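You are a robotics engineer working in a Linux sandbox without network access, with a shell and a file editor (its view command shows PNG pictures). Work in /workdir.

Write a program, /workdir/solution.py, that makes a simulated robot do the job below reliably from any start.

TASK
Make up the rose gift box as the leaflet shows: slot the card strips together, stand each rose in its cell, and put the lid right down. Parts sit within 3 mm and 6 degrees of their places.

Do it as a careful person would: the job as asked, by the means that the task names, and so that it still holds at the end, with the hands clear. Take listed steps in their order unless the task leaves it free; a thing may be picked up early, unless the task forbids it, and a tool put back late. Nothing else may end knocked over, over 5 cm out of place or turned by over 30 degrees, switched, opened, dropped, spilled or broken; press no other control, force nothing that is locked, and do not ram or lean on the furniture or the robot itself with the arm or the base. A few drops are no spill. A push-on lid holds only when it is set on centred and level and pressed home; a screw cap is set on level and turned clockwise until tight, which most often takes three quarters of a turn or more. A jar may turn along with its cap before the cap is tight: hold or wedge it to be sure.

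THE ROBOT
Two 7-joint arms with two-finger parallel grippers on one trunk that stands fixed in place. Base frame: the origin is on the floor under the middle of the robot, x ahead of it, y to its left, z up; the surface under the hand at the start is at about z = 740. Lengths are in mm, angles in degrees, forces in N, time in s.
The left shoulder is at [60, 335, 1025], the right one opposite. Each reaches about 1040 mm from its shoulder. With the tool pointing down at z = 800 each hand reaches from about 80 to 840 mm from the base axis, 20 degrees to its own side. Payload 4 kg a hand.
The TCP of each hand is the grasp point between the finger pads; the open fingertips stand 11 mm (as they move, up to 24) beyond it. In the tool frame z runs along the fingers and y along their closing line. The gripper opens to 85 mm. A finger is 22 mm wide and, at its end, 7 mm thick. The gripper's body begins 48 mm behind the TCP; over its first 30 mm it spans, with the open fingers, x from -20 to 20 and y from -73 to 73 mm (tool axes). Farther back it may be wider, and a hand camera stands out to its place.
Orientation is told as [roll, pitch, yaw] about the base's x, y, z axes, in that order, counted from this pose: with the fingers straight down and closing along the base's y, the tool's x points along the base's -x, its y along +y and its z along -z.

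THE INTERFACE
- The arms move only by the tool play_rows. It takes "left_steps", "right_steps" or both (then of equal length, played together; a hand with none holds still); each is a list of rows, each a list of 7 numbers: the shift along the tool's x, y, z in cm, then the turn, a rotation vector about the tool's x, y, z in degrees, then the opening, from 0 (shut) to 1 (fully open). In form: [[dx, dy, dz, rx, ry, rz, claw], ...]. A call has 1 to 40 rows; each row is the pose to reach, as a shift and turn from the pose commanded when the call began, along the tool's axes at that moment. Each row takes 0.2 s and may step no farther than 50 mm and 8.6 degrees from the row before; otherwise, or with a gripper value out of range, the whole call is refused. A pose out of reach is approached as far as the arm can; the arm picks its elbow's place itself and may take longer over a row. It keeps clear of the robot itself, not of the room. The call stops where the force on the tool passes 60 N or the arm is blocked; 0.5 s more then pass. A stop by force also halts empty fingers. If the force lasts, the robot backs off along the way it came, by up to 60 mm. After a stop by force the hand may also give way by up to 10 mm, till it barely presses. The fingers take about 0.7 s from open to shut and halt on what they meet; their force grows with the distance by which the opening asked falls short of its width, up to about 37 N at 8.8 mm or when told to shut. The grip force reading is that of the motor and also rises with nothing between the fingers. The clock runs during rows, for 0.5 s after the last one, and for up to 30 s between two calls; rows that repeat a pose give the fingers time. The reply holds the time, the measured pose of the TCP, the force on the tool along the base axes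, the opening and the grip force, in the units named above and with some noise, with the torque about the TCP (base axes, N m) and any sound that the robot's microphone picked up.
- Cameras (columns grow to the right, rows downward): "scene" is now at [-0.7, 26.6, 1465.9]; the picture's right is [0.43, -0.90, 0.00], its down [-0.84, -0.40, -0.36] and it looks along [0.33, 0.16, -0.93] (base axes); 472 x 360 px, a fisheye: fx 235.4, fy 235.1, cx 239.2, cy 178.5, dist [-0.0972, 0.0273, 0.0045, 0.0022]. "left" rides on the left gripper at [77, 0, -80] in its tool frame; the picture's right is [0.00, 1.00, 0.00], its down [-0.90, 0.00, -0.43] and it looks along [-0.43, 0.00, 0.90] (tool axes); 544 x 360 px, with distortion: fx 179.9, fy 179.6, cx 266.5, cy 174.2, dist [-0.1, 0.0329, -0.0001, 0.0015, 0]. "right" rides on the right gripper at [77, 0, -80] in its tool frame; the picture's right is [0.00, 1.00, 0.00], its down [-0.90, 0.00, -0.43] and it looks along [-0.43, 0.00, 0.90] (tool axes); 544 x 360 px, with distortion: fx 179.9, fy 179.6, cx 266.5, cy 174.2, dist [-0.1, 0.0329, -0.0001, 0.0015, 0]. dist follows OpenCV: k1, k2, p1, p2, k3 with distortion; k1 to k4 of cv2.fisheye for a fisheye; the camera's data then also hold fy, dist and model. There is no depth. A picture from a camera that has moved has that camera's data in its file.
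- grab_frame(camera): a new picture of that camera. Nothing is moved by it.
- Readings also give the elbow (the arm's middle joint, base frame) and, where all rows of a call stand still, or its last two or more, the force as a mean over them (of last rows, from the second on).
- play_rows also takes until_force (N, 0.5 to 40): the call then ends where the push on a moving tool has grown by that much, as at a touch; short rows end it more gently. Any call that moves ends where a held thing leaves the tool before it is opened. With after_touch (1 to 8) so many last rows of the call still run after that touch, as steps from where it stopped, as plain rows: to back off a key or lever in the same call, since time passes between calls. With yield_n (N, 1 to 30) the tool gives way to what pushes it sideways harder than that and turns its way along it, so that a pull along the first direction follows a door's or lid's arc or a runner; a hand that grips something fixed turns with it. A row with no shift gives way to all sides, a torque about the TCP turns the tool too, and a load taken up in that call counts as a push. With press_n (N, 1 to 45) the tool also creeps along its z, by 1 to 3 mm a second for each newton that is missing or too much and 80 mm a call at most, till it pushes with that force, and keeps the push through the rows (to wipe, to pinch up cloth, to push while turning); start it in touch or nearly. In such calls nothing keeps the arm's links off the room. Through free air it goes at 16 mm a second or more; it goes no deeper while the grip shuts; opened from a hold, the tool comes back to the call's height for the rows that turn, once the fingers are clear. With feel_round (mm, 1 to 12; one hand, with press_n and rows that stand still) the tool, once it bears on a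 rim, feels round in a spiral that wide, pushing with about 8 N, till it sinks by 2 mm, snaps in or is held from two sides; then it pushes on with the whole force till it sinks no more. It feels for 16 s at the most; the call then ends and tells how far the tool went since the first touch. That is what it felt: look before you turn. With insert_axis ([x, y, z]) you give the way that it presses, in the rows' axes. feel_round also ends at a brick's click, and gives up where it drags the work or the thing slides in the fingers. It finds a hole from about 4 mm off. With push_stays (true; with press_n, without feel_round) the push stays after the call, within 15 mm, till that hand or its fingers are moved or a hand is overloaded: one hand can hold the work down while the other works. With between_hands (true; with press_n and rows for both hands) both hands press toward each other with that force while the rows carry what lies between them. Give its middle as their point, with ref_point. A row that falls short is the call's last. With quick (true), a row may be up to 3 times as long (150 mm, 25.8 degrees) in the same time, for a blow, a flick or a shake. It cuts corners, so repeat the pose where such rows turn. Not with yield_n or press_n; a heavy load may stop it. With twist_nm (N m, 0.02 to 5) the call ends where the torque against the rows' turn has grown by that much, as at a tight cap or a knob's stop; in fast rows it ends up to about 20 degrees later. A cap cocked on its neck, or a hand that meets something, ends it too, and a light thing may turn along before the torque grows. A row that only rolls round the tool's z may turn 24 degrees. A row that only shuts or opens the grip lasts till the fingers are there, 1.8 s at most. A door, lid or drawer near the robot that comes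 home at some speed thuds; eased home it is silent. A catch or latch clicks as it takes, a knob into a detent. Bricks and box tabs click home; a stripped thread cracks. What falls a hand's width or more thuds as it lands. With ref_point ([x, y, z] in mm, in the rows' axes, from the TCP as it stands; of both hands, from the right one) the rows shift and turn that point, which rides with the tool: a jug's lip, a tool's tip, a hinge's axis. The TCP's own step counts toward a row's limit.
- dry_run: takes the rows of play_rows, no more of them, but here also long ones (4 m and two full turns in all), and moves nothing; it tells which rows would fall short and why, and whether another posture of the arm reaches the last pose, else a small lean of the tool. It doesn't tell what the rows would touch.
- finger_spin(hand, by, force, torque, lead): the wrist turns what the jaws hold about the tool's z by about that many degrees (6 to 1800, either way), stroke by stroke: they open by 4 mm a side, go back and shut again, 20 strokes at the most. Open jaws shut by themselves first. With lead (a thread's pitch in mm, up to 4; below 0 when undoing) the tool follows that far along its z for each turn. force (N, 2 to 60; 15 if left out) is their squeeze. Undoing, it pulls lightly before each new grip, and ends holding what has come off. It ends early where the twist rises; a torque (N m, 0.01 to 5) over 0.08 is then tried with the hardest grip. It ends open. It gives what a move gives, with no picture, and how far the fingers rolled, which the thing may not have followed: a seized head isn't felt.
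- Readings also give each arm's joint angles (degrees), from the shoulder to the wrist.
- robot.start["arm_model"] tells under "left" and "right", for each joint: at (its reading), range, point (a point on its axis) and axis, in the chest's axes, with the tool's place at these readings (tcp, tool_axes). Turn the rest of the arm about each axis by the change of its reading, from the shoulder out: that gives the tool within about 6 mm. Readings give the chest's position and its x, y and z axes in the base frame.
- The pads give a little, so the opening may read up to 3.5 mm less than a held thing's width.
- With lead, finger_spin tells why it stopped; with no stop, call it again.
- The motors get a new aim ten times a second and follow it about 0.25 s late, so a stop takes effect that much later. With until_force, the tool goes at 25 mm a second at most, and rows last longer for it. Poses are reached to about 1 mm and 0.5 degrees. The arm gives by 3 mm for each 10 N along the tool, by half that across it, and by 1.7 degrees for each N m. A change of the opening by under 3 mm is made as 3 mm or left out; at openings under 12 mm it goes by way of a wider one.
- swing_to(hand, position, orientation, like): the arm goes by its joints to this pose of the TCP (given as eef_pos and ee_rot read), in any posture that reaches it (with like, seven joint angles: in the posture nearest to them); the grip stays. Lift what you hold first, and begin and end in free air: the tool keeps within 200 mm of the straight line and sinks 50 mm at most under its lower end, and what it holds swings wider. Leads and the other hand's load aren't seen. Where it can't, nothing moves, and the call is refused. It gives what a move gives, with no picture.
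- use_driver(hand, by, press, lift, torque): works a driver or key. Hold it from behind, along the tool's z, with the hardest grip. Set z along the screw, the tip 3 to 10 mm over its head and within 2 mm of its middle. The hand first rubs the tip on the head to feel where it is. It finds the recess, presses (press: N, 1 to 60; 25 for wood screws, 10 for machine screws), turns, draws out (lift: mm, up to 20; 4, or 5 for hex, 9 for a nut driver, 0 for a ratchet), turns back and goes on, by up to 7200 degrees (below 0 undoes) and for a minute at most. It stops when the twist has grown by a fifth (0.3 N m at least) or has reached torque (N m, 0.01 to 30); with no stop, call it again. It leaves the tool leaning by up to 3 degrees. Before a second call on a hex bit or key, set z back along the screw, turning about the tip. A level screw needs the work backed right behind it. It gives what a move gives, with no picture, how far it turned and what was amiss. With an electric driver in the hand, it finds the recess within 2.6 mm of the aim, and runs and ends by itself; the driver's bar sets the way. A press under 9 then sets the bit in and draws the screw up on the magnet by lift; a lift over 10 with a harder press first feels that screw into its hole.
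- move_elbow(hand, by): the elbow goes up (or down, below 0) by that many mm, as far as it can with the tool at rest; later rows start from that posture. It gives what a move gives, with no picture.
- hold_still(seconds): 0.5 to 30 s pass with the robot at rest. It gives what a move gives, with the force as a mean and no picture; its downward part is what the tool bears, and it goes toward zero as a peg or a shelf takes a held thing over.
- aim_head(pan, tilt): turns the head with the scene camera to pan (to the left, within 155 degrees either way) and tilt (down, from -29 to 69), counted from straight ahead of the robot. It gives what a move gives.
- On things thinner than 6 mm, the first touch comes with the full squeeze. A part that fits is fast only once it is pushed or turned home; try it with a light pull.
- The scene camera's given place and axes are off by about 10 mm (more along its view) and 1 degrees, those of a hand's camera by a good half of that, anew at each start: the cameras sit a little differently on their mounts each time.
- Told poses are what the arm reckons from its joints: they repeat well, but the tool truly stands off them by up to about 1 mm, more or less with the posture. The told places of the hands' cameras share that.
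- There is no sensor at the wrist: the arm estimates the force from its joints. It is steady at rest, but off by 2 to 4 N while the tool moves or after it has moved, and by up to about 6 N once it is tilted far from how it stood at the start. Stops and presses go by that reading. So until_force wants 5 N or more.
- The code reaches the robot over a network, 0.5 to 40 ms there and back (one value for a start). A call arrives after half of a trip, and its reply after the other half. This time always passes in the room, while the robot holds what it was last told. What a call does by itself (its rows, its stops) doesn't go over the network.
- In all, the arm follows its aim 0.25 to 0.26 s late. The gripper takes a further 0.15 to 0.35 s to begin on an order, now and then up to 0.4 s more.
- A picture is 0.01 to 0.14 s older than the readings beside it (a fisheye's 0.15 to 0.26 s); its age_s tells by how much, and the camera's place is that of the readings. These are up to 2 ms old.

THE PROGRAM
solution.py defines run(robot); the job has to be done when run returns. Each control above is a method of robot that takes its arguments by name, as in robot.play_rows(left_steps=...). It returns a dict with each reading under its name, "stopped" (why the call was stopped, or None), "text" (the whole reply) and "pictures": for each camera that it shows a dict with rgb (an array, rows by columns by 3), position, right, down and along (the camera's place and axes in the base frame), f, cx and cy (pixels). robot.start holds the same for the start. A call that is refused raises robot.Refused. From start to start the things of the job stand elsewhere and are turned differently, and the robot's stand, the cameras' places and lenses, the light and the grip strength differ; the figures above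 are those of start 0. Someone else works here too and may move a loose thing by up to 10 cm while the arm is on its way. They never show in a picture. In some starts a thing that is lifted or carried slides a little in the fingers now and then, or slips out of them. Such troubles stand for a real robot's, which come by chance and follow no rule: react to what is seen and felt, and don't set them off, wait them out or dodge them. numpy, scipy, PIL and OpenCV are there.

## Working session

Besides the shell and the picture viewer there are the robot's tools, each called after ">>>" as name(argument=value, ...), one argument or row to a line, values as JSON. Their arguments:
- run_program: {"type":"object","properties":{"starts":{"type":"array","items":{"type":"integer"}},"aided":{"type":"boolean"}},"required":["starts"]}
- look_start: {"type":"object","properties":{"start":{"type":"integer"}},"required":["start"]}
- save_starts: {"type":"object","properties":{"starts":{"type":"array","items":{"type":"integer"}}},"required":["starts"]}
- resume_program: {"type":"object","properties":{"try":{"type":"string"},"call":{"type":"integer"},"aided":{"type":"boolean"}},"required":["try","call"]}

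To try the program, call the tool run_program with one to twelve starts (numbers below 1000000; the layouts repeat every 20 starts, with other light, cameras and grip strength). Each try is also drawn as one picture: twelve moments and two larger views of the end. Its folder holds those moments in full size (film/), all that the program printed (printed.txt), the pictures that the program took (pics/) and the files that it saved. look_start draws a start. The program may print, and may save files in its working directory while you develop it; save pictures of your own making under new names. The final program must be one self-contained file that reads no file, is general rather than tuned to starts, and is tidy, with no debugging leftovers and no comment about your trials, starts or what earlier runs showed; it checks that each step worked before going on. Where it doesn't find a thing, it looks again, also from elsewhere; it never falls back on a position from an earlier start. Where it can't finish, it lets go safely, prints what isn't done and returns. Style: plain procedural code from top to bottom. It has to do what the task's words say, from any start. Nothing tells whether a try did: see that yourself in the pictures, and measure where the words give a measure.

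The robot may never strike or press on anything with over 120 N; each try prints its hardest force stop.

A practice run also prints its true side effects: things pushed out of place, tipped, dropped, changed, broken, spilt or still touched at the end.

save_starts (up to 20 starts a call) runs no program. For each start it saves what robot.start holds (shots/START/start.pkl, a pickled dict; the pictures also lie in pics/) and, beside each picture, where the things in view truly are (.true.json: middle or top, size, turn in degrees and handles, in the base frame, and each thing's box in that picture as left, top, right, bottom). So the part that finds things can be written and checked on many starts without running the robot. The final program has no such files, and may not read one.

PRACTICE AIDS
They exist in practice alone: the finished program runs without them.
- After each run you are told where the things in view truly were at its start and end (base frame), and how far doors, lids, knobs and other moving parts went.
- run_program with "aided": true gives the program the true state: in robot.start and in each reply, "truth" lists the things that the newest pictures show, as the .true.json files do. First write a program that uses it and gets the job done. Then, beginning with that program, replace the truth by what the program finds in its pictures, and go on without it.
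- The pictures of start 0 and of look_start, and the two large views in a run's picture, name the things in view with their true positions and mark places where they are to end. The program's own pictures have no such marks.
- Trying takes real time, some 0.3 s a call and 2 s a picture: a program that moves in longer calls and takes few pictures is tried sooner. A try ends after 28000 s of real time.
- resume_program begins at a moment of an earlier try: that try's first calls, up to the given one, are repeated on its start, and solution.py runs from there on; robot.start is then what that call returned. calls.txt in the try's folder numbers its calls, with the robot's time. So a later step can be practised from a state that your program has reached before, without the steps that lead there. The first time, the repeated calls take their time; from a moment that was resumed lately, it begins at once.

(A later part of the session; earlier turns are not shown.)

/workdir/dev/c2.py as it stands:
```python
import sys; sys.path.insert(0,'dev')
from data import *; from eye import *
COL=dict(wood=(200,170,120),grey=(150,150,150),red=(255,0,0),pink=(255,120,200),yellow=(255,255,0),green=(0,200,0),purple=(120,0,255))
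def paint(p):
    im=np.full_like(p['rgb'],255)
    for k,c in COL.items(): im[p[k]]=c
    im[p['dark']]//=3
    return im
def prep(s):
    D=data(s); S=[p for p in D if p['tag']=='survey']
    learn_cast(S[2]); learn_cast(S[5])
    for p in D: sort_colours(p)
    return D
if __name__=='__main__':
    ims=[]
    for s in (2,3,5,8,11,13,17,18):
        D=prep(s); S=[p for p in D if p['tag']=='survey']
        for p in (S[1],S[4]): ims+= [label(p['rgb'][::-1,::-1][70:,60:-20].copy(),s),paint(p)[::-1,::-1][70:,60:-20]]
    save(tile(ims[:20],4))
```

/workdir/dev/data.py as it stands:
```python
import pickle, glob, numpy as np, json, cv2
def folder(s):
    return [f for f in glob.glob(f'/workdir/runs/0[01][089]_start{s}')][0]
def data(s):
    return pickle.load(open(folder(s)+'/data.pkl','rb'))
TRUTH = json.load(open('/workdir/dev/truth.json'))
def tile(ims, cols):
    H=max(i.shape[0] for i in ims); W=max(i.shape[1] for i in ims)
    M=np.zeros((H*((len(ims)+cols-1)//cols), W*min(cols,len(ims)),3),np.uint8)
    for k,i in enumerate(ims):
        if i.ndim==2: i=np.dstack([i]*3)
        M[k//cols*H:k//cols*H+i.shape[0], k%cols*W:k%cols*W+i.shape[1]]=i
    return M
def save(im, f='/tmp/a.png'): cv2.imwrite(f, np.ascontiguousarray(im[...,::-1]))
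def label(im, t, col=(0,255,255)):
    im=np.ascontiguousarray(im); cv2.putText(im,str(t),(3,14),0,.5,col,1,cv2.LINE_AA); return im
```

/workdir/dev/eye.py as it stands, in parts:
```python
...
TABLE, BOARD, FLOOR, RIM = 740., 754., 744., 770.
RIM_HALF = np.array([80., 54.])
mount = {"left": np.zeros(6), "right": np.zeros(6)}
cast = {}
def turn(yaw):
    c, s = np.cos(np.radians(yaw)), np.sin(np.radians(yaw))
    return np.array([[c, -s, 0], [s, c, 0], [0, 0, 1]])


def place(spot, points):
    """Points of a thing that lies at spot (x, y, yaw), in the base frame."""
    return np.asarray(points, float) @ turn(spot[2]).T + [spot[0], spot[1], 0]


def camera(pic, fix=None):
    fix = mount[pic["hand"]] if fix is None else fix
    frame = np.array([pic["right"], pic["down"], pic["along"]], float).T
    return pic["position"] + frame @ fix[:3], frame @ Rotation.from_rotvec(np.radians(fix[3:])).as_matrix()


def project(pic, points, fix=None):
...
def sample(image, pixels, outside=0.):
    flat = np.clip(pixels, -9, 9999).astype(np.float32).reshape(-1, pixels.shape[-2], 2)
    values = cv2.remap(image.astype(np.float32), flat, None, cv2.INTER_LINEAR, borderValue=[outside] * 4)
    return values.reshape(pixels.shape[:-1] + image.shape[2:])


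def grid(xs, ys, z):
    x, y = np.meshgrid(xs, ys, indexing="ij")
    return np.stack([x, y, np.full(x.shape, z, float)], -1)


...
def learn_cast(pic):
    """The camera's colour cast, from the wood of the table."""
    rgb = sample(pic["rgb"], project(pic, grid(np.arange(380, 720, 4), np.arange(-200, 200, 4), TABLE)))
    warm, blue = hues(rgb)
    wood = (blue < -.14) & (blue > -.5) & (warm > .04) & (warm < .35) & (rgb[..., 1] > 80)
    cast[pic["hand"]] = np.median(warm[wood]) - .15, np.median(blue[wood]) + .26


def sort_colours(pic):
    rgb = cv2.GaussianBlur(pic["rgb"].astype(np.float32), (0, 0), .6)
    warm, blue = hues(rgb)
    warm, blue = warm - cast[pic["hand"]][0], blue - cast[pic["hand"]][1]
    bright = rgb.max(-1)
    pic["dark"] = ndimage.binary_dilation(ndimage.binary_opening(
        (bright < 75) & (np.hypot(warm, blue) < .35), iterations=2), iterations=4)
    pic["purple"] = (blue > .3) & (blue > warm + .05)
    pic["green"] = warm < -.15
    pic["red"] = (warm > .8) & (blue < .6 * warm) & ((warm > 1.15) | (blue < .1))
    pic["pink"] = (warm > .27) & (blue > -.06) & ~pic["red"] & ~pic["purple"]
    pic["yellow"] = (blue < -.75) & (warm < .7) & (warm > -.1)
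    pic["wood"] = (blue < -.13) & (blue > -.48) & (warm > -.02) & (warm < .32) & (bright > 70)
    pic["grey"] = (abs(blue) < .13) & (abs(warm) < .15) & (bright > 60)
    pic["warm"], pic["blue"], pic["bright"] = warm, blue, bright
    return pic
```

View /tmp/a.png

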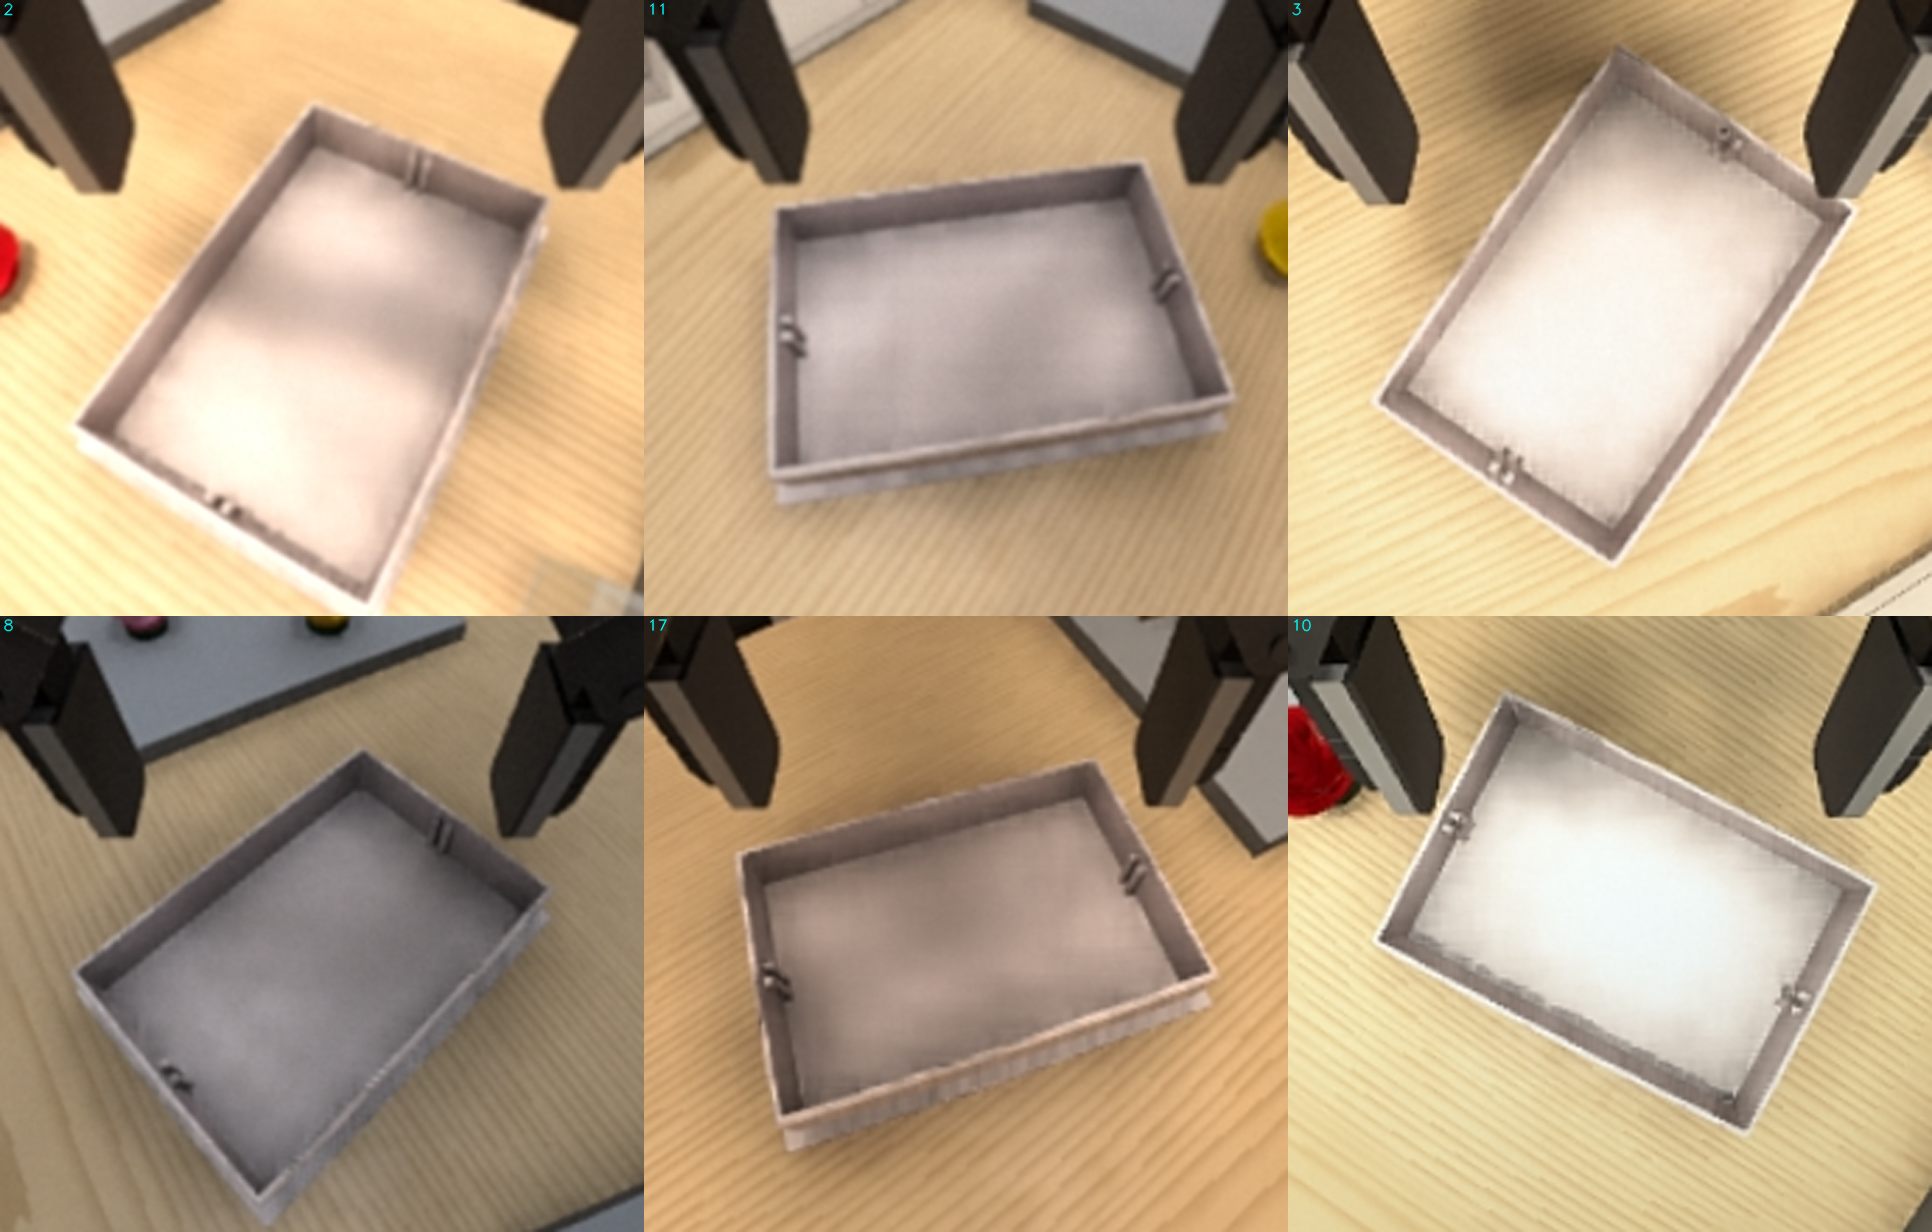

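```bash
cd /workdir && python3 - <<'E'
import re
s=open('dev/eye.py').read()
s=s.replace('''    cast[pic["hand"]] = np.median(warm[wood]) - .15, np.median(blue[wood]) + .26
''','''    cast[pic["hand"]] = np.median(warm[wood]) - .15, np.median(blue[wood]) + .26, np.median(rgb[wood][:, 0])
''')
s=s.replace('''    bright = rgb.max(-1)
    pic["dark"] = ndimage.binary_dilation(ndimage.binary_opening(
        (bright < 75) & (np.hypot(warm, blue) < .35), iterations=2), iterations=4)
''','''    bright = rgb.max(-1) / cast[pic["hand"]][2]
    black = (bright < .33) & (np.hypot(warm, blue) < .35)
    black[:195] = False
    black = ndimage.binary_opening(black, iterations=2)
    pic["hidden"] = ndimage.binary_dilation(black, iterations=6)
''').replace('(bright > 70)','(bright > .3)').replace('(bright > 60)','(bright > .25)')
s=s.replace('''    pic["warm"], pic["blue"], pic["bright"] = warm, blue, bright
''','''    pic["warm"], pic["blue"], pic["bright"] = warm, blue, bright
    level = pic["rgb"] / cast[pic["hand"]][2] * np.exp([-cast[pic["hand"]][0], 0, -cast[pic["hand"]][1]])
    pic["level"] = level
    pic["tan"] = level[..., 1] - level[..., 2]
''')
s+='''

def table_map(pics, name, xs, ys, z):
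    """One kind of colour laid out on a level plane, each place taken from the picture that sees it best."""
    points = grid(xs, ys, z)
    best, values = np.full(points.shape[:2], 1e9), np.full(points.shape[:2], np.nan)
    for pic in pics:
        pixels = project(pic, points)
        cost = np.linalg.norm(points - camera(pic)[0], axis=-1)
        better = (cost < best) & (sample(pic["hidden"], pixels, 1) == 0)
        best[better], values[better] = cost[better], sample(pic[name], pixels)[better]
    return values


def spot_tray(pics):
    """The tray's rough place: the patch of its size that is no wood and has wood all round."""
    xs, ys = np.arange(250, 900, 3.), np.arange(-400, 400, 3.)
    wood = np.nan_to_num(table_map(pics, "wood", xs, ys, 762), nan=.5).astype(np.float32)
    offsets = grid(np.arange(-120, 121, 3.), np.arange(-120, 121, 3.), 0)
    found = []
    for yaw in range(0, 180, 4):
        out = (abs(offsets @ turn(yaw))[..., :2] - [85, 59]).max(-1)
        inner, outer = (out < -2) & (out > -25), (out > 2) & (out < 14)
        score = cv2.filter2D(wood, -1, outer / outer.sum() - inner / inner.sum())
        i, j = np.unravel_index(score.argmax(), score.shape)
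        found.append((score[i, j], xs[i], ys[j], yaw))
    score, *spot = max(found)
    return np.array(spot), score


def seek(pic, image, points, along, outward, reach, ridge=False, fix=None):
    """Where lines of a model truly lie in a picture: the nearest rise outward, or the nearest bright ridge."""
    centre = project(pic, points, fix)
    tangent = project(pic, points + along, fix) - centre
    tangent /= np.linalg.norm(tangent, axis=1, keepdims=True)
    normal = tangent[:, ::-1] * [1, -1]
    normal *= np.where(((project(pic, points + outward, fix) - centre) * normal).sum(1) < 0, -1, 1)[:, None]
    steps = np.arange(-reach - 3, reach + 3.1, .25)
    pixels = centre[:, None] + steps[:, None] * normal[:, None]
    profile = sum(sample(image, pixels + k * tangent[:, None]) for k in (-2, -1, 0, 1, 2)) / 5
    answer = ndimage.gaussian_filter1d(profile, 3, order=1, mode="nearest") * 4
    if ridge:
        answer = -np.gradient(answer, axis=1) * 4
    rows, peak = np.arange(len(points)), answer[:, 12:-12].argmax(1) + 12
    before, top, after = (answer[rows, peak + k] for k in (-1, 0, 1))
    shift = steps[peak] + .125 * (before - after) / np.minimum(before + after - 2 * top, -1e-9)
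    good = (top >= before) & (top >= after) & (sample(pic["hidden"], pixels, 1).max(1) == 0)
    return centre + np.clip(shift, -reach, reach)[:, None] * normal, normal, top * good


def rectangle(half, z):
    """Points round a level rectangle, with the way along it and the way out of it at each."""
    points, along, outward = [], [], []
    for out in np.array([[1, 0, 0], [-1, 0, 0], [0, 1, 0], [0, -1, 0]]):
        way = out[[1, 0, 2]]
        length = abs(way[:2]) @ half - 8
        for t in np.linspace(-length, length, 24 if out[1] else 16):
            points.append(out * [*half, 0] + t * way + [0, 0, z])
            along.append(way)
            outward.append(out)
    return np.array(points), np.array(along), np.array(outward)


def tray_marks(pic, tray, reach, fix=None, use=3, dims=(80., 54., 81., 55.)):
    """Points of the tray's outline and rim, each with the pixel where it is seen and the direction that this fixes."""
    rim, along, outward = rectangle(np.array(dims[2:]), RIM)
    along, outward = along @ turn(tray[2]).T, outward @ turn(tray[2]).T
    eye = camera(pic, fix)[0]
    outline, widest = rim, np.full(len(rim), -1e9)
    for edge in (rim, rectangle(np.array([87, 61]), FLOOR)[0], rectangle(np.array([87, 61]), TABLE)[0]):
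        sight = place(tray, edge) - eye
        lean = (sight * outward).sum(1) / -sight[:, 2]
        outline, widest = np.where((lean > widest)[:, None], edge, outline), np.maximum(lean, widest)
    marks = []
    if use & 1:
        pixel, normal, strength = seek(pic, pic["tan"], place(tray, outline), along, outward, reach, fix=fix)
        marks.append(np.c_[outline, pixel, normal, outward[:, 0]*0, rectangle(RIM_HALF, 0)[2][:, :2]][strength > .012])
    if use & 2:
        crest = rectangle(np.array(dims[:2]), RIM)[0]
        pixel, normal, strength = seek(pic, pic["level"].mean(-1), place(tray, crest), along, outward, reach, True, fix)
        marks.append(np.c_[crest, pixel, normal, outward[:, 0]*0+1, rectangle(RIM_HALF, 0)[2][:, :2]][strength > .012])
    return np.concatenate(marks)
'''
open('dev/eye.py','w').write(s)
s=open('dev/c2.py').read().replace("p['dark']","p['hidden']")
open('dev/c2.py','w').write(s)
E
cat > dev/c3.py <<'E'
import sys; sys.path.insert(0,'dev')
from c2 import *
np.set_printoptions(suppress=True, linewidth=200, precision=2)
def calib(pics, tray, use, size=False):
    x=np.r_[np.zeros(6),tray,np.zeros(6)]
    for it,reach in enumerate((16,8,4,2.5,2,2)):
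        M=[tray_marks(p,x[6:9],reach,x[:6],1 if reach>3 else use) for p in pics]
        def res(x):
            r=[]
            for p,m in zip(pics,M):
                kind=np.where(m[:,7]==1,0,np.where(m[:,2]==RIM,1,2)); g=x[9:].reshape(3,2)[kind]*m[:,8:10]
                r.append(((project(p,place(x[6:9],m[:,:3]+np.c_[g,0*g[:,0]]),x[:6])-m[:,3:5])*m[:,5:7]).sum(1))
            return np.concatenate(r+[x[:6]/[8,8,12,1,1,1]*.3, x[9:]*(.1 if size and reach<3 else 30)])
        s=least_squares(res,x,loss='soft_l1' if reach>3 else 'cauchy',f_scale=.4); x=s.x
    return x,np.median(abs(s.fun)),len(s.fun)
if __name__=='__main__':
  R=[]
  for s in range(20):
    D=prep(s); t=[t for t in TRUTH[str(s)] if t['name']=='gift tray'][0]; tt=np.r_[t['centre'][:2],t['yaw']]
    def err(v): e=v-tt; e[2]=(e[2]+90)%180-90; return e
    for h in ('left','right'):
        mount[h][:]=0
        tray,sc=spot_tray([p for p in D if p['hand']==h and p['tag']=='survey'])
        pics=[p for p in D if p['hand']==h and p['tag']=='cal']
        a,ra,na=calib(pics,tray,1,True); b,rb,nb=calib(pics,tray,2,True)
        print(s,h[0],round(sc,2),err(tray),'sil',a[:6],err(a[6:9]),a[11:],round(ra,2),na,'ridge',b[:6],err(b[6:9]),b[9:11],round(rb,2),nb)
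        R.append(np.r_[err(a[6:9]),a[11:],err(b[6:9]),b[9:11],(a-b)[:9]])
  print(np.mean(R,0)); print(np.std(R,0))
E
time python3 dev/c3.py | tail -22
```

```text
10 l 0.97 [-1. -4. -1.] sil [ 3.1   2.75  0.07 -0.15 -1.27  3.6 ] [ 0.27 -0.45 -3.16] [0.47 0.19 1.21 0.88] 0.15 476 ridge [ 3.13  4.27  0.42  0.3  -1.26  3.34] [ 0.3  -0.52 -2.9 ] [ 0.29 -0.05] 0.15 475
10 r 0.94 [-7. -1. -1.] sil [ 1.87  1.55  7.14 -0.05  0.51 -0.81] [-0.5  -0.73  0.23] [-2.13 -1.83 -1.57 -1.08] 0.14 448 ridge [ 10.09   2.66 -43.2    0.15  -0.52  -1.81] [-1.92 -0.07  1.02] [ 0.66 -0.26] 0.21 169
11 l 0.95 [-4.  1.  0.] sil [ -1.94  -5.88 -10.94  -0.45  -0.02   0.15] [-36.14 -33.73  -0.59] [-0.78  3.02  0.    4.21] 0.1 241 ridge [-4.61 -4.01 -3.44  0.07  0.74 -0.07] [-0.75 -0.57 -0.16] [1.65 0.81] 0.15 471
11 r 0.98 [-10.   4.   0.] sil [ 3.83 -1.71 -5.81 -0.39  0.57 -1.12] [-0.76  0.43  1.16] [ 2.7   1.84 -0.    2.4 ] 0.12 350 ridge [ 2.53 -1.16 -7.32 -0.14  0.94 -1.67] [-0.48  0.21  1.86] [3.33 2.09] 0.18 481
12 l 0.91 [-4.  0.  2.] sil [ -1.2    3.78 -21.75  -0.18   0.83  -1.54] [0.   0.   1.43] [4.2  2.71 4.7  3.23] 0.13 467 ridge [  5.36   6.2  -17.44   0.69  -0.31  -6.05] [-0.72  0.11  6.74] [-3.81  0.83] 0.19 85
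12 r 0.9 [-7.  6.  2.] sil [ 3.88  0.78  4.36 -0.46  0.22  0.03] [ 0.22  0.29 -0.33] [0.29 0.02 0.   0.8 ] 0.08 171 ridge [ 6.68  4.77 19.73  0.65 -0.91  3.82] [ 0.25 -0.11 -4.19] [-0.63 -0.43] 0.25 142
13 l 0.98 [10. -4.  2.] sil [ 4.41  0.33  1.19 -0.17  0.27  0.01] [-26.16  -9.31   0.82] [ 0.   -1.14  0.    0.  ] 0.05 100 ridge [ 4.19 -0.89 -2.86 -0.45  0.32  0.43] [ 1.36 -0.13  0.35] [0.61 0.14] 0.12 470
13 r 0.96 [-11.   2.   2.] sil [-0.26 -2.28  3.32 -0.88  0.43 -0.31] [-2.41 -0.82  0.73] [-0.24  1.75  1.06 -1.89] 0.07 159 ridge [ 7.64  1.03  2.13  0.14  0.81 -0.62] [-0.23  0.1   1.09] [ 0.27 -0.03] 0.15 480
14 l 0.89 [ 4. -4.  0.] sil [ -3.26   1.34 -28.73  -0.86   1.17  -1.6 ] [45.31 18.62  2.19] [-42.98   3.88   0.     5.12] 0.12 343 ridge [ -4.16   3.55 -15.53  -0.26   1.48  -2.62] [0.38 0.07 3.24] [0.63 0.14] 0.18 465
14 r 0.98 [-5.  2.  0.] sil [ 0.99 -2.83 -6.19 -0.33  0.27 -0.67] [-1.41 -1.65  0.61] [4.32 3.17 5.48 4.19] 0.18 280 ridge [  0.65   2.91 -37.07  -0.45   0.61   0.12] [-2.96 -3.27  0.  ] [-0.05 -1.54] 0.1 123
15 l 0.98 [ 3. -1.  2.] sil [ 0.87 -1.03 -7.55 -0.57  0.22 -1.48] [0.83 0.41 1.88] [1.15 0.7  1.68 1.18] 0.14 475 ridge [ 1.99  0.35 -5.9  -0.13 -0.09 -1.04] [1.06 0.2  1.42] [0.39 0.03] 0.15 480
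15 r 0.95 [-12.  -4.   2.] sil [ 10.22  -2.29 -11.62  -0.51   0.7   -2.68] [ 0.76 -0.41  3.38] [0.67 0.26 0.86 0.52] 0.16 481 ridge [ 0.17 -1.83 44.74 -0.31  3.1  -5.08] [ 0.76 -0.93  6.82] [-0.15 -0.19] 0.76 165
16 l 0.9 [ 9. -3.  0.] sil [10.3   3.21  3.15  0.55 -0.96  2.64] [-0.23 -0.91 -2.22] [0.12 0.06 0.8  0.41] 0.14 474 ridge [10.42  3.35 -1.41  0.66 -0.92  2.64] [-0.23 -1.02 -2.14] [1.96 1.17] 0.14 392
16 r 0.83 [-9.  0.  0.] sil [  6.22  -3.8  -11.24  -0.68   0.97  -0.8 ] [-0.82 -0.94  0.97] [2.51 1.54 3.29 2.42] 0.14 471 ridge [12.02  3.92 -1.71  0.41 -0.7   2.38] [-1.91 -0.77 -2.35] [2.41 1.52] 0.24 323
17 l 0.97 [-2.  2.  0.] sil [-3.46 -0.46 -0.99 -0.    0.16 -0.04] [-0.9  -0.8   0.17] [-0.53 -0.45 -0.1  -0.22] 0.11 473 ridge [-3.83  0.13 -4.92  0.21  0.23  0.08] [-0.75 -0.89  0.05] [0.93 0.46] 0.14 475
17 r 0.91 [-5. -7.  0.] sil [ -3.73   1.86 -17.66   0.03   0.82  -0.54] [-0.17 -0.26  0.89] [1.37 0.93 2.35 1.36] 0.13 471 ridge [ -3.34   1.59 -17.02   0.     0.68   0.06] [-0.11 -0.27  0.31] [1.19 0.6 ] 0.18 467
18 l 0.88 [-13.  11.   3.] sil [ -4.24   2.28 -42.56   0.41  -0.27   0.41] [ 0.91 -0.58  0.44] [ 3.66  3.41  1.41 -0.79] 0.14 215 ridge [ 3.09  0.39 -1.89  0.22 -0.29  0.03] [-44.83   4.86   0.99] [ 0.15 -0.08] 0.18 81
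18 r 0.88 [-1.  5. -1.] sil [-0.82 -1.66 56.33  0.03  0.05  0.04] [255.97  63.29 -42.22] [-0.    0.32 -0.03  0.  ] 0.01 19 ridge [ 4.44 21.62 -6.73 -0.41 -0.46 -2.55] [-0.26  0.11  2.86] [ 1.21 -1.24] 0.29 226
19 l 0.94 [ 1. -6.  1.] sil [-0.84  1.63 -9.8   0.09 -1.08  2.08] [-53.5  -22.15  -1.48] [-0.    2.55  0.    3.52] 0.14 282 ridge [-4.32  2.27 -8.91  0.29 -0.11  0.71] [ 0.07 -1.33  0.17] [3.47 2.02] 0.15 464
19 r 0.98 [4. 3. 1.] sil [-2.55  3.97 -2.04  0.37 -0.57  1.73] [-0.12 -0.09 -1.43] [1.67 1.17 0.   1.65] 0.14 351 ridge [-2.85  2.76  8.81  0.25 -0.4   1.08] [ 0.09 -0.26 -0.69] [-2.7  -2.01] 0.12 479
[16.76 -1.96 -1.46 -0.53  0.78  0.65  0.86  4.72 -5.01 -0.48 -0.12 -0.13  0.3  -1.4  -1.27 -0.15 -0.24 -0.17 12.05  3.04 -0.98]
[69.09 34.64  7.74  7.    1.62  1.54  1.94 38.3  29.11  5.87  1.94  1.26  4.59  4.47 20.67  0.98  1.18  3.32 53.67 16.47  7.81]
real	1m4.698s
user	1m4.123s
sys	0m0.678s
```

```bash
cd /workdir && cat > dev/c3.py <<'E'
import sys; sys.path.insert(0,'dev')
from c2 import *
np.set_printoptions(suppress=True, linewidth=220, precision=2)
def calib(pics, tray, use, size=False):
    x=np.r_[np.zeros(6),tray,np.zeros(6)]
    M=[]; keep=[]
    for p in pics:
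        t,sc=spot_tray([p]); t[2]+=180*np.round((tray[2]-t[2])/180)
        if sc>.6 and np.linalg.norm(t[:2]-tray[:2])<40: keep.append(p); M.append(tray_marks(p,t,7,x[:6],1))
    pics=keep
    for it,reach in enumerate((7,4,2.5,2,2)):
        if it: M=[tray_marks(p,x[6:9],reach,x[:6],1 if reach>3 else use) for p in pics]
        def res(x):
            r=[]
            for p,m in zip(pics,M):
                kind=np.where(m[:,7]==1,0,np.where(m[:,2]==RIM,1,2)); g=x[9:].reshape(3,2)[kind]*m[:,8:10]
                r.append(((project(p,place(x[6:9],m[:,:3]+np.c_[g,0*g[:,0]]),x[:6])-m[:,3:5])*m[:,5:7]).sum(1))
            return np.concatenate(r+[x[:6]/[8,8,12,1,1,1]*.3, x[9:]*(.1 if size and reach<3 else 30)])
        s=least_squares(res,x,loss='soft_l1' if reach>3 else 'cauchy',f_scale=1 if reach>3 else .4); x=s.x
    return x,np.median(abs(s.fun)),(len(pics),len(s.fun))
if __name__=='__main__':
  R=[]
  for s in range(20):
    D=prep(s); t=[t for t in TRUTH[str(s)] if t['name']=='gift tray'][0]; tt=np.r_[t['centre'][:2],t['yaw']]
    def err(v): e=v-tt; e[2]=(e[2]+90)%180-90; return e
    for h in ('left','right'):
        mount[h][:]=0
        tray,sc=spot_tray([p for p in D if p['hand']==h and p['tag']=='survey'])
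        pics=[p for p in D if p['hand']==h and p['tag'] in ('cal','survey')]
        a,ra,na=calib(pics,tray,1,True); b,rb,nb=calib(pics,tray,2,True)
        print(s,h[0],'sil',a[:6],err(a[6:9]),a[11:],round(ra,2),na,'ridge',b[:6],err(b[6:9]),b[9:11],round(rb,2))
        R.append(np.r_[err(a[6:9]),a[11:],err(b[6:9]),b[9:11],(a-b)[:9]])
  print(np.mean(R,0)); print(np.std(R,0))
E
time python3 dev/c3.py | tail -22
```

```text
10 l sil [-0.69  2.48  2.07 -0.2  -0.09  0.92] [ 0.26 -0.54 -0.22] [-0.35 -0.44  0.29  0.21] 0.16 (8, 612) ridge [-0.61  3.02  3.16 -0.01 -0.09  0.91] [ 0.31 -0.6  -0.23] [-0.8  -0.81] 0.18
10 r sil [3.08 1.93 1.87 0.02 0.15 0.08] [-0.54 -0.68 -0.71] [ 0.1  -0.27  0.8   0.6 ] 0.15 (7, 558) ridge [2.99 2.25 3.43 0.14 0.17 0.27] [-0.51 -0.74 -0.89] [-0.58 -0.68] 0.18
11 l sil [-4.42 -4.56  1.5  -0.21  0.73 -0.15] [-0.87 -0.32 -0.09] [-0.48 -0.57  0.19  0.18] 0.14 (8, 638) ridge [-5.01 -4.26  2.23 -0.05  0.89 -0.25] [-0.76 -0.6   0.07] [-0.7  -0.79] 0.15
11 r sil [ 4.85 -1.85  0.79 -0.45  0.17  0.37] [-0.79  0.36 -0.37] [ 0.06 -0.21  0.44  0.5 ] 0.16 (7, 560) ridge [ 4.9  -1.46  2.05 -0.29  0.18  0.31] [-0.54  0.19 -0.27] [-0.6  -0.56] 0.21
12 l sil [ -0.29   3.04 -11.06  -0.29   0.5    0.05] [-0.07 -0.02 -0.2 ] [-0.08 -0.34  0.13  0.11] 0.16 (8, 602) ridge [-0.57  3.28 -9.72 -0.14  0.58 -0.04] [-0.   -0.04 -0.11] [-0.78 -0.66] 0.16
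12 r sil [ 4.09  1.44  7.21 -0.44  0.44  0.26] [ 0.26  0.4  -0.5 ] [-0.41 -0.44  0.15 -0.03] 0.18 (7, 567) ridge [ 4.7   1.64  7.3  -0.28  0.27  0.43] [ 0.35  0.33 -0.7 ] [-0.46 -0.52] 0.11
13 l sil [ 5.6  -1.62 -0.28 -0.75 -0.07  0.58] [1.26 0.   0.1 ] [-0.35 -0.4  -0.01 -0.03] 0.11 (7, 553) ridge [ 4.68 -1.75  0.71 -0.7   0.17  0.53] [ 1.33 -0.15  0.21] [-0.84 -0.82] 0.13
13 r sil [ 9.01 -0.24  2.82 -0.3   0.4   0.07] [-0.4   0.15  0.34] [-0.03 -0.13  0.63  0.45] 0.16 (8, 641) ridge [ 8.54  0.54  4.3  -0.02  0.51 -0.06] [-0.24  0.12  0.46] [-0.61 -0.64] 0.14
14 l sil [ -0.5    1.7  -12.29  -0.73   0.41   0.3 ] [0.5  0.29 0.14] [-0.84 -0.8   0.2  -0.12] 0.14 (8, 625) ridge [ -0.24   2.17 -12.22  -0.6    0.32   0.52] [ 0.49  0.07 -0.13] [-0.54 -0.72] 0.2
14 r sil [ 3.03 -4.8   7.15 -0.83 -0.24  0.95] [-1.42 -1.51 -1.1 ] [-0.78 -0.9  -0.3   0.08] 0.18 (7, 564) ridge [ 2.12 -4.08  8.6  -0.67  0.    0.65] [-1.4  -1.66 -0.72] [-1.37 -1.08] 0.24
15 l sil [ 2.54 -1.47 -4.46 -0.7  -0.28 -0.13] [0.85 0.43 0.43] [-0.14 -0.17  0.38  0.16] 0.14 (8, 607) ridge [ 2.52 -0.97 -3.16 -0.51 -0.27 -0.09] [1.05 0.18 0.44] [-0.69 -0.7 ] 0.18
15 r sil [ 8.04 -3.32 -7.69 -0.72  1.16 -1.74] [ 0.67 -0.35  2.63] [-1.52 -1.31 -0.53 -0.36] 0.16 (7, 555) ridge [10.29 -2.84 -7.81 -0.65  0.57 -0.56] [ 0.83 -0.62  1.32] [-1.12 -0.89] 0.21
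16 l sil [6.45 2.18 3.81 0.37 0.21 0.4 ] [-0.22 -0.97  0.28] [-0.18 -0.17  0.4   0.08] 0.16 (8, 614) ridge [6.02 2.08 5.37 0.44 0.3  0.4 ] [-0.22 -1.05  0.35] [-0.83 -0.81] 0.17
16 r sil [ 6.16 -3.68 -4.02 -0.69  0.93 -0.8 ] [-0.8  -0.91  0.95] [-0.48 -0.5   0.15  0.1 ] 0.14 (7, 551) ridge [ 7.23 -3.64 -3.31 -0.63  0.63 -0.52] [-0.79 -0.95  0.61] [-0.68 -0.62] 0.15
17 l sil [-3.56 -1.18 -2.09 -0.19  0.17  0.17] [-0.89 -0.81 -0.04] [-0.08 -0.14  0.42  0.14] 0.11 (8, 603) ridge [-3.94 -1.03 -1.43 -0.11  0.28  0.1 ] [-0.73 -0.89  0.04] [-0.47 -0.48] 0.16
17 r sil [ -4.47   0.56 -14.01  -0.26   0.99   0.02] [-0.15 -0.25  0.4 ] [-0.03 -0.11  0.85  0.33] 0.14 (7, 551) ridge [ -3.45   0.89 -12.27  -0.16   0.7    0.75] [-0.14 -0.22 -0.38] [-0.61 -0.65] 0.18
18 l sil [ -0.68  -1.79 -19.65  -0.66  -0.95   1.19] [ 1.1  -0.64 -0.51] [-1.74 -1.99 -0.03  0.07] 0.21 (7, 490) ridge [ -3.81   1.27 -20.91  -0.    -0.16   0.41] [ 1.01 -0.75  0.53] [-0.5  -0.47] 0.28
18 r sil [ 2.87  0.9   0.06 -0.85 -0.41 -0.46] [ 0.44 -0.34  0.81] [-0.58 -0.59  0.62  0.18] 0.18 (7, 553) ridge [ 2.69  1.99  0.03 -0.52 -0.45 -0.33] [ 0.63 -0.58  0.63] [ 0.04 -0.27] 0.22
19 l sil [-4.68  0.67 -1.45 -0.19  0.05  0.56] [-0.09 -1.12  0.35] [0.1  0.01 0.98 0.52] 0.17 (8, 626) ridge [-4.94  0.9  -0.64 -0.06  0.12  0.61] [ 0.06 -1.3   0.33] [ 0.03 -0.27] 0.16
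19 r sil [-4.74  3.06  2.88  0.13  0.19 -0.21] [-0.07 -0.15  0.69] [-0.18 -0.35  0.26  0.21] 0.15 (7, 561) ridge [-5.11  2.26  3.38  0.07  0.26 -0.1 ] [ 0.11 -0.31  0.63] [-0.33 -0.41] 0.13
[ 4.84 -4.03 -1.11 -0.34 -0.43  0.27  0.12  4.82 -4.82 -1.13 -0.62 -0.6   0.17 -0.41 -0.92 -0.05 -0.03 -0.04  0.02  0.79  0.01]
[31.05 22.95  7.89  0.51  0.4   0.38  0.23 30.26 27.18  7.83  0.41  0.46  0.87  0.62  1.03  0.7   0.24  0.3   0.8   4.24  0.36]
real	2m23.246s
user	2m33.905s
sys	0m0.730s
```

```bash
cd /workdir && cat > dev/c4.py <<'E'
import sys; sys.path.insert(0,'dev')
from c3 import *
F={}
for s in range(20):
    D=prep(s); t=[t for t in TRUTH[str(s)] if t['name']=='gift tray'][0]; tt=np.r_[t['centre'][:2],t['yaw']]
    def err(v): e=v-tt; e[2]=(e[2]+90)%180-90; return e
    for h in ('left','right'):
        mount[h][:]=0
        tray,sc=spot_tray([p for p in D if p['hand']==h and p['tag']=='survey'])
        pics=[p for p in D if p['hand']==h and p['tag'] in ('cal','survey')]
        a,ra,na=calib(pics,tray,3,True)
        F[s,h]=a
        if abs(err(a[6:9])).max()>1.3 or sc<.85: print(s,h,round(sc,2),err(tray),a[:6],err(a[6:9]),a[9:],round(ra,2),na)
pickle.dump(F,open('dev/fix.pkl','wb'))
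print(np.median([a for a in F.values()],0), np.std([a for a in F.values()],0))
E
python3 dev/c4.py
```

```text
0 right 0.97 [ 2. -2.  2.] [-3.28 -2.98  4.7   0.12 -0.09  0.24] [ 0.98 -1.41 -0.03] [-0.54 -0.51 -0.41 -0.58  0.23  0.22] 0.17 (7, 1122)
2 left 0.89 [-5.  4.  0.] [ -5.98   0.27 -11.78   0.02   0.42  -0.24] [ 0.16 -1.43  0.81] [-0.63 -0.54 -0.35 -0.37  0.09  0.08] 0.17 (8, 1216)
2 right 0.94 [-5.  7.  0.] [ 1.68  2.04 13.95 -0.24  0.57  0.02] [-0.76 -1.35  0.72] [-0.3  -0.46 -0.02 -0.11  0.38  0.33] 0.27 (7, 1120)
4 left 0.8 [ 7. -5.  2.] [ 2.08  0.36 11.67  0.06  0.69 -0.18] [ 0.23 -1.45  0.49] [-1.04 -0.9  -1.   -0.95 -0.28 -0.18] 0.14 (8, 1254)
4 right 0.71 [ 232. -173.  -34.] [-0.   -1.66 22.36  1.35 -0.17 -0.08] [ 196.6  -164.74  -49.63] [ 0.41  2.01 -0.37 -0.32  1.34  0.  ] 0.13 (1, 72)
5 left 0.81 [ 2.  4. -1.] [ -0.89  -3.41 -11.11  -0.96   0.54  -0.21] [-1.14 -0.22  0.32] [ 0.15 -0.04  0.11 -0.14  0.89  0.46] 0.17 (7, 1077)
8 right 0.88 [-8.  0.  0.] [ 3.71  1.19 -2.62 -0.27  0.92 -1.44] [ 0.15 -0.53  1.79] [-0.27 -0.4  -0.48 -0.81  0.39  0.28] 0.24 (7, 1090)
13 left 0.98 [10. -4.  2.] [ 4.84 -1.86  0.36 -0.75  0.12  0.5 ] [ 1.31 -0.08  0.23] [-0.7  -0.72 -0.68 -0.74 -0.14 -0.11] 0.14 (7, 1091)
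14 right 0.98 [-5.  2.  0.] [ 2.29 -4.61  7.69 -0.79 -0.03  0.71] [-1.38 -1.57 -0.78] [-1.08 -0.8  -1.   -1.04 -0.55 -0.13] 0.21 (7, 1112)
15 right 0.95 [-12.  -4.   2.] [ 8.71 -3.04 -7.73 -0.67  0.98 -1.32] [ 0.75 -0.47  2.18] [-1.18 -0.92 -1.6  -1.22 -0.45 -0.37] 0.21 (7, 1108)
16 right 0.83 [-9.  0.  0.] [ 6.97 -3.82 -3.7  -0.69  0.71 -0.55] [-0.79 -0.93  0.65] [-0.53 -0.52 -0.63 -0.62  0.13  0.14] 0.15 (7, 1100)
[  1.1    0.47  -0.79  -0.23   0.23   0.02 579.07  20.36  56.55  -0.55  -0.55  -0.62  -0.61   0.23   0.09] [ 3.94  3.01  8.11  0.41  0.37  0.5  81.3  56.49 46.11  0.33  0.44  0.33  0.3   0.36  0.2 ]
```

```bash
cd /workdir && python3 -c "
import sys; sys.path.insert(0,'dev')
from data import *
ims=[]
for s,k in ((2,0),(2,1),(5,0),(8,1),(16,0),(1,2)):
    p=[p for p in data(s) if p['tag']=='strip'][k]
    ims.append(label(cv2.resize(p['rgb'][::-1,::-1][100:330,175:385],None,fx=3,fy=3,interpolation=cv2.INTER_CUBIC),s))
save(tile(ims,3))
"
```

```text
(no output)
```

View /tmp/a.png

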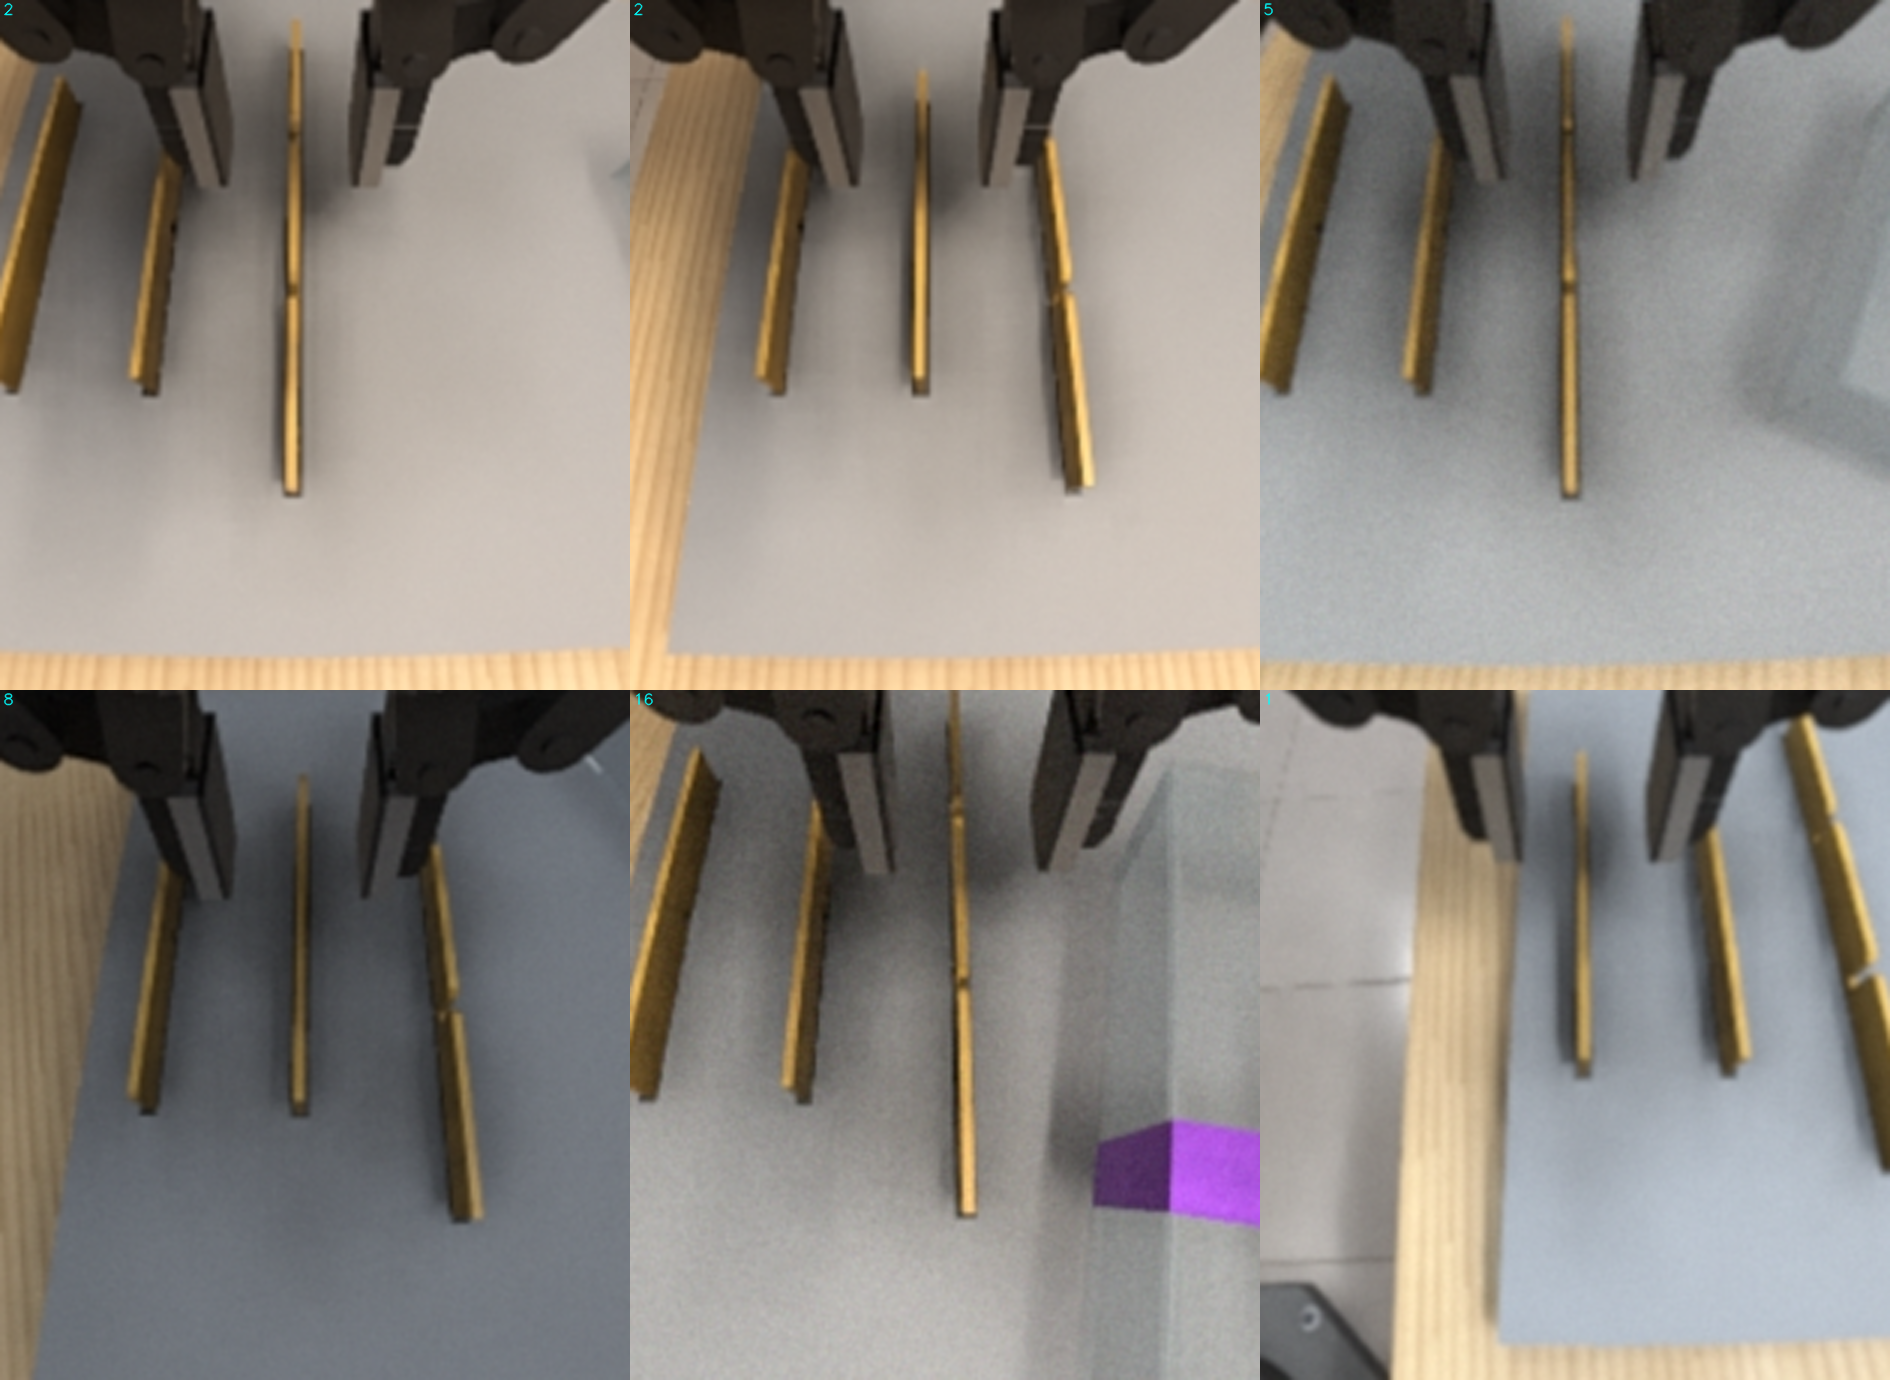

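```bash
cd /workdir && python3 -c "
import sys; sys.path.insert(0,'dev')
from data import *
ims=[]
for k in (0,1):
  for s in (16,2,10):
    p=[p for p in data(s) if p['tag']=='lid'][k]
    ims.append(label(cv2.resize(p['rgb'][::-1,::-1][80:290,170:385],None,fx=3,fy=3,interpolation=cv2.INTER_CUBIC),s))
save(tile(ims,3))
for s in range(20):
    t=[t for t in TRUTH[str(s)] if t['name']=='clear lid'][0]; print(s,t['centre'],t['yaw'],t['tilt'],t['foot_top_z'],end=' | ')
"
```

```text
0 [687.0, 295.0, 786.0] 105.0 6 [740.0, 832.0] | 1 [710.0, 358.0, 789.0] 16.0 0 [754.0, 824.0] | 2 [654.0, 191.0, 785.0] 97.0 7 [740.0, 830.0] | 3 [645.0, 300.0, 784.0] 21.0 7 [740.0, 829.0] | 4 [715.0, 432.0, 785.0] -96.0 9 [740.0, 830.0] | 5 [534.0, 208.0, 789.0] 160.0 0 [754.0, 824.0] | 6 [521.0, 375.0, 789.0] 67.0 0 [754.0, 824.0] | 7 [697.0, 331.0, 786.0] -65.0 7 [740.0, 832.0] | 8 [604.0, 309.0, 788.0] 10.0 8 [740.0, 837.0] | 9 [688.0, 358.0, 789.0] 123.0 0 [754.0, 824.0] | 10 [717.0, 358.0, 786.0] 76.0 7 [740.0, 833.0] | 11 [703.0, 414.0, 789.0] -17.0 0 [754.0, 824.0] | 12 [720.0, 392.0, 787.0] -145.0 7 [740.0, 834.0] | 13 [565.0, 244.0, 786.0] 147.0 6 [740.0, 831.0] | 14 [583.0, 331.0, 789.0] -22.0 0 [754.0, 824.0] | 15 [555.0, 333.0, 789.0] 144.0 0 [754.0, 824.0] | 16 [494.0, 214.0, 789.0] 91.0 0 [754.0, 824.0] | 17 [590.0, 343.0, 786.0] 16.0 6 [740.0, 832.0] | 18 [679.0, 361.0, 785.0] 95.0 7 [740.0, 830.0] | 19 [579.0, 375.0, 789.0] -25.0 0 [754.0, 824.0] | 
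```

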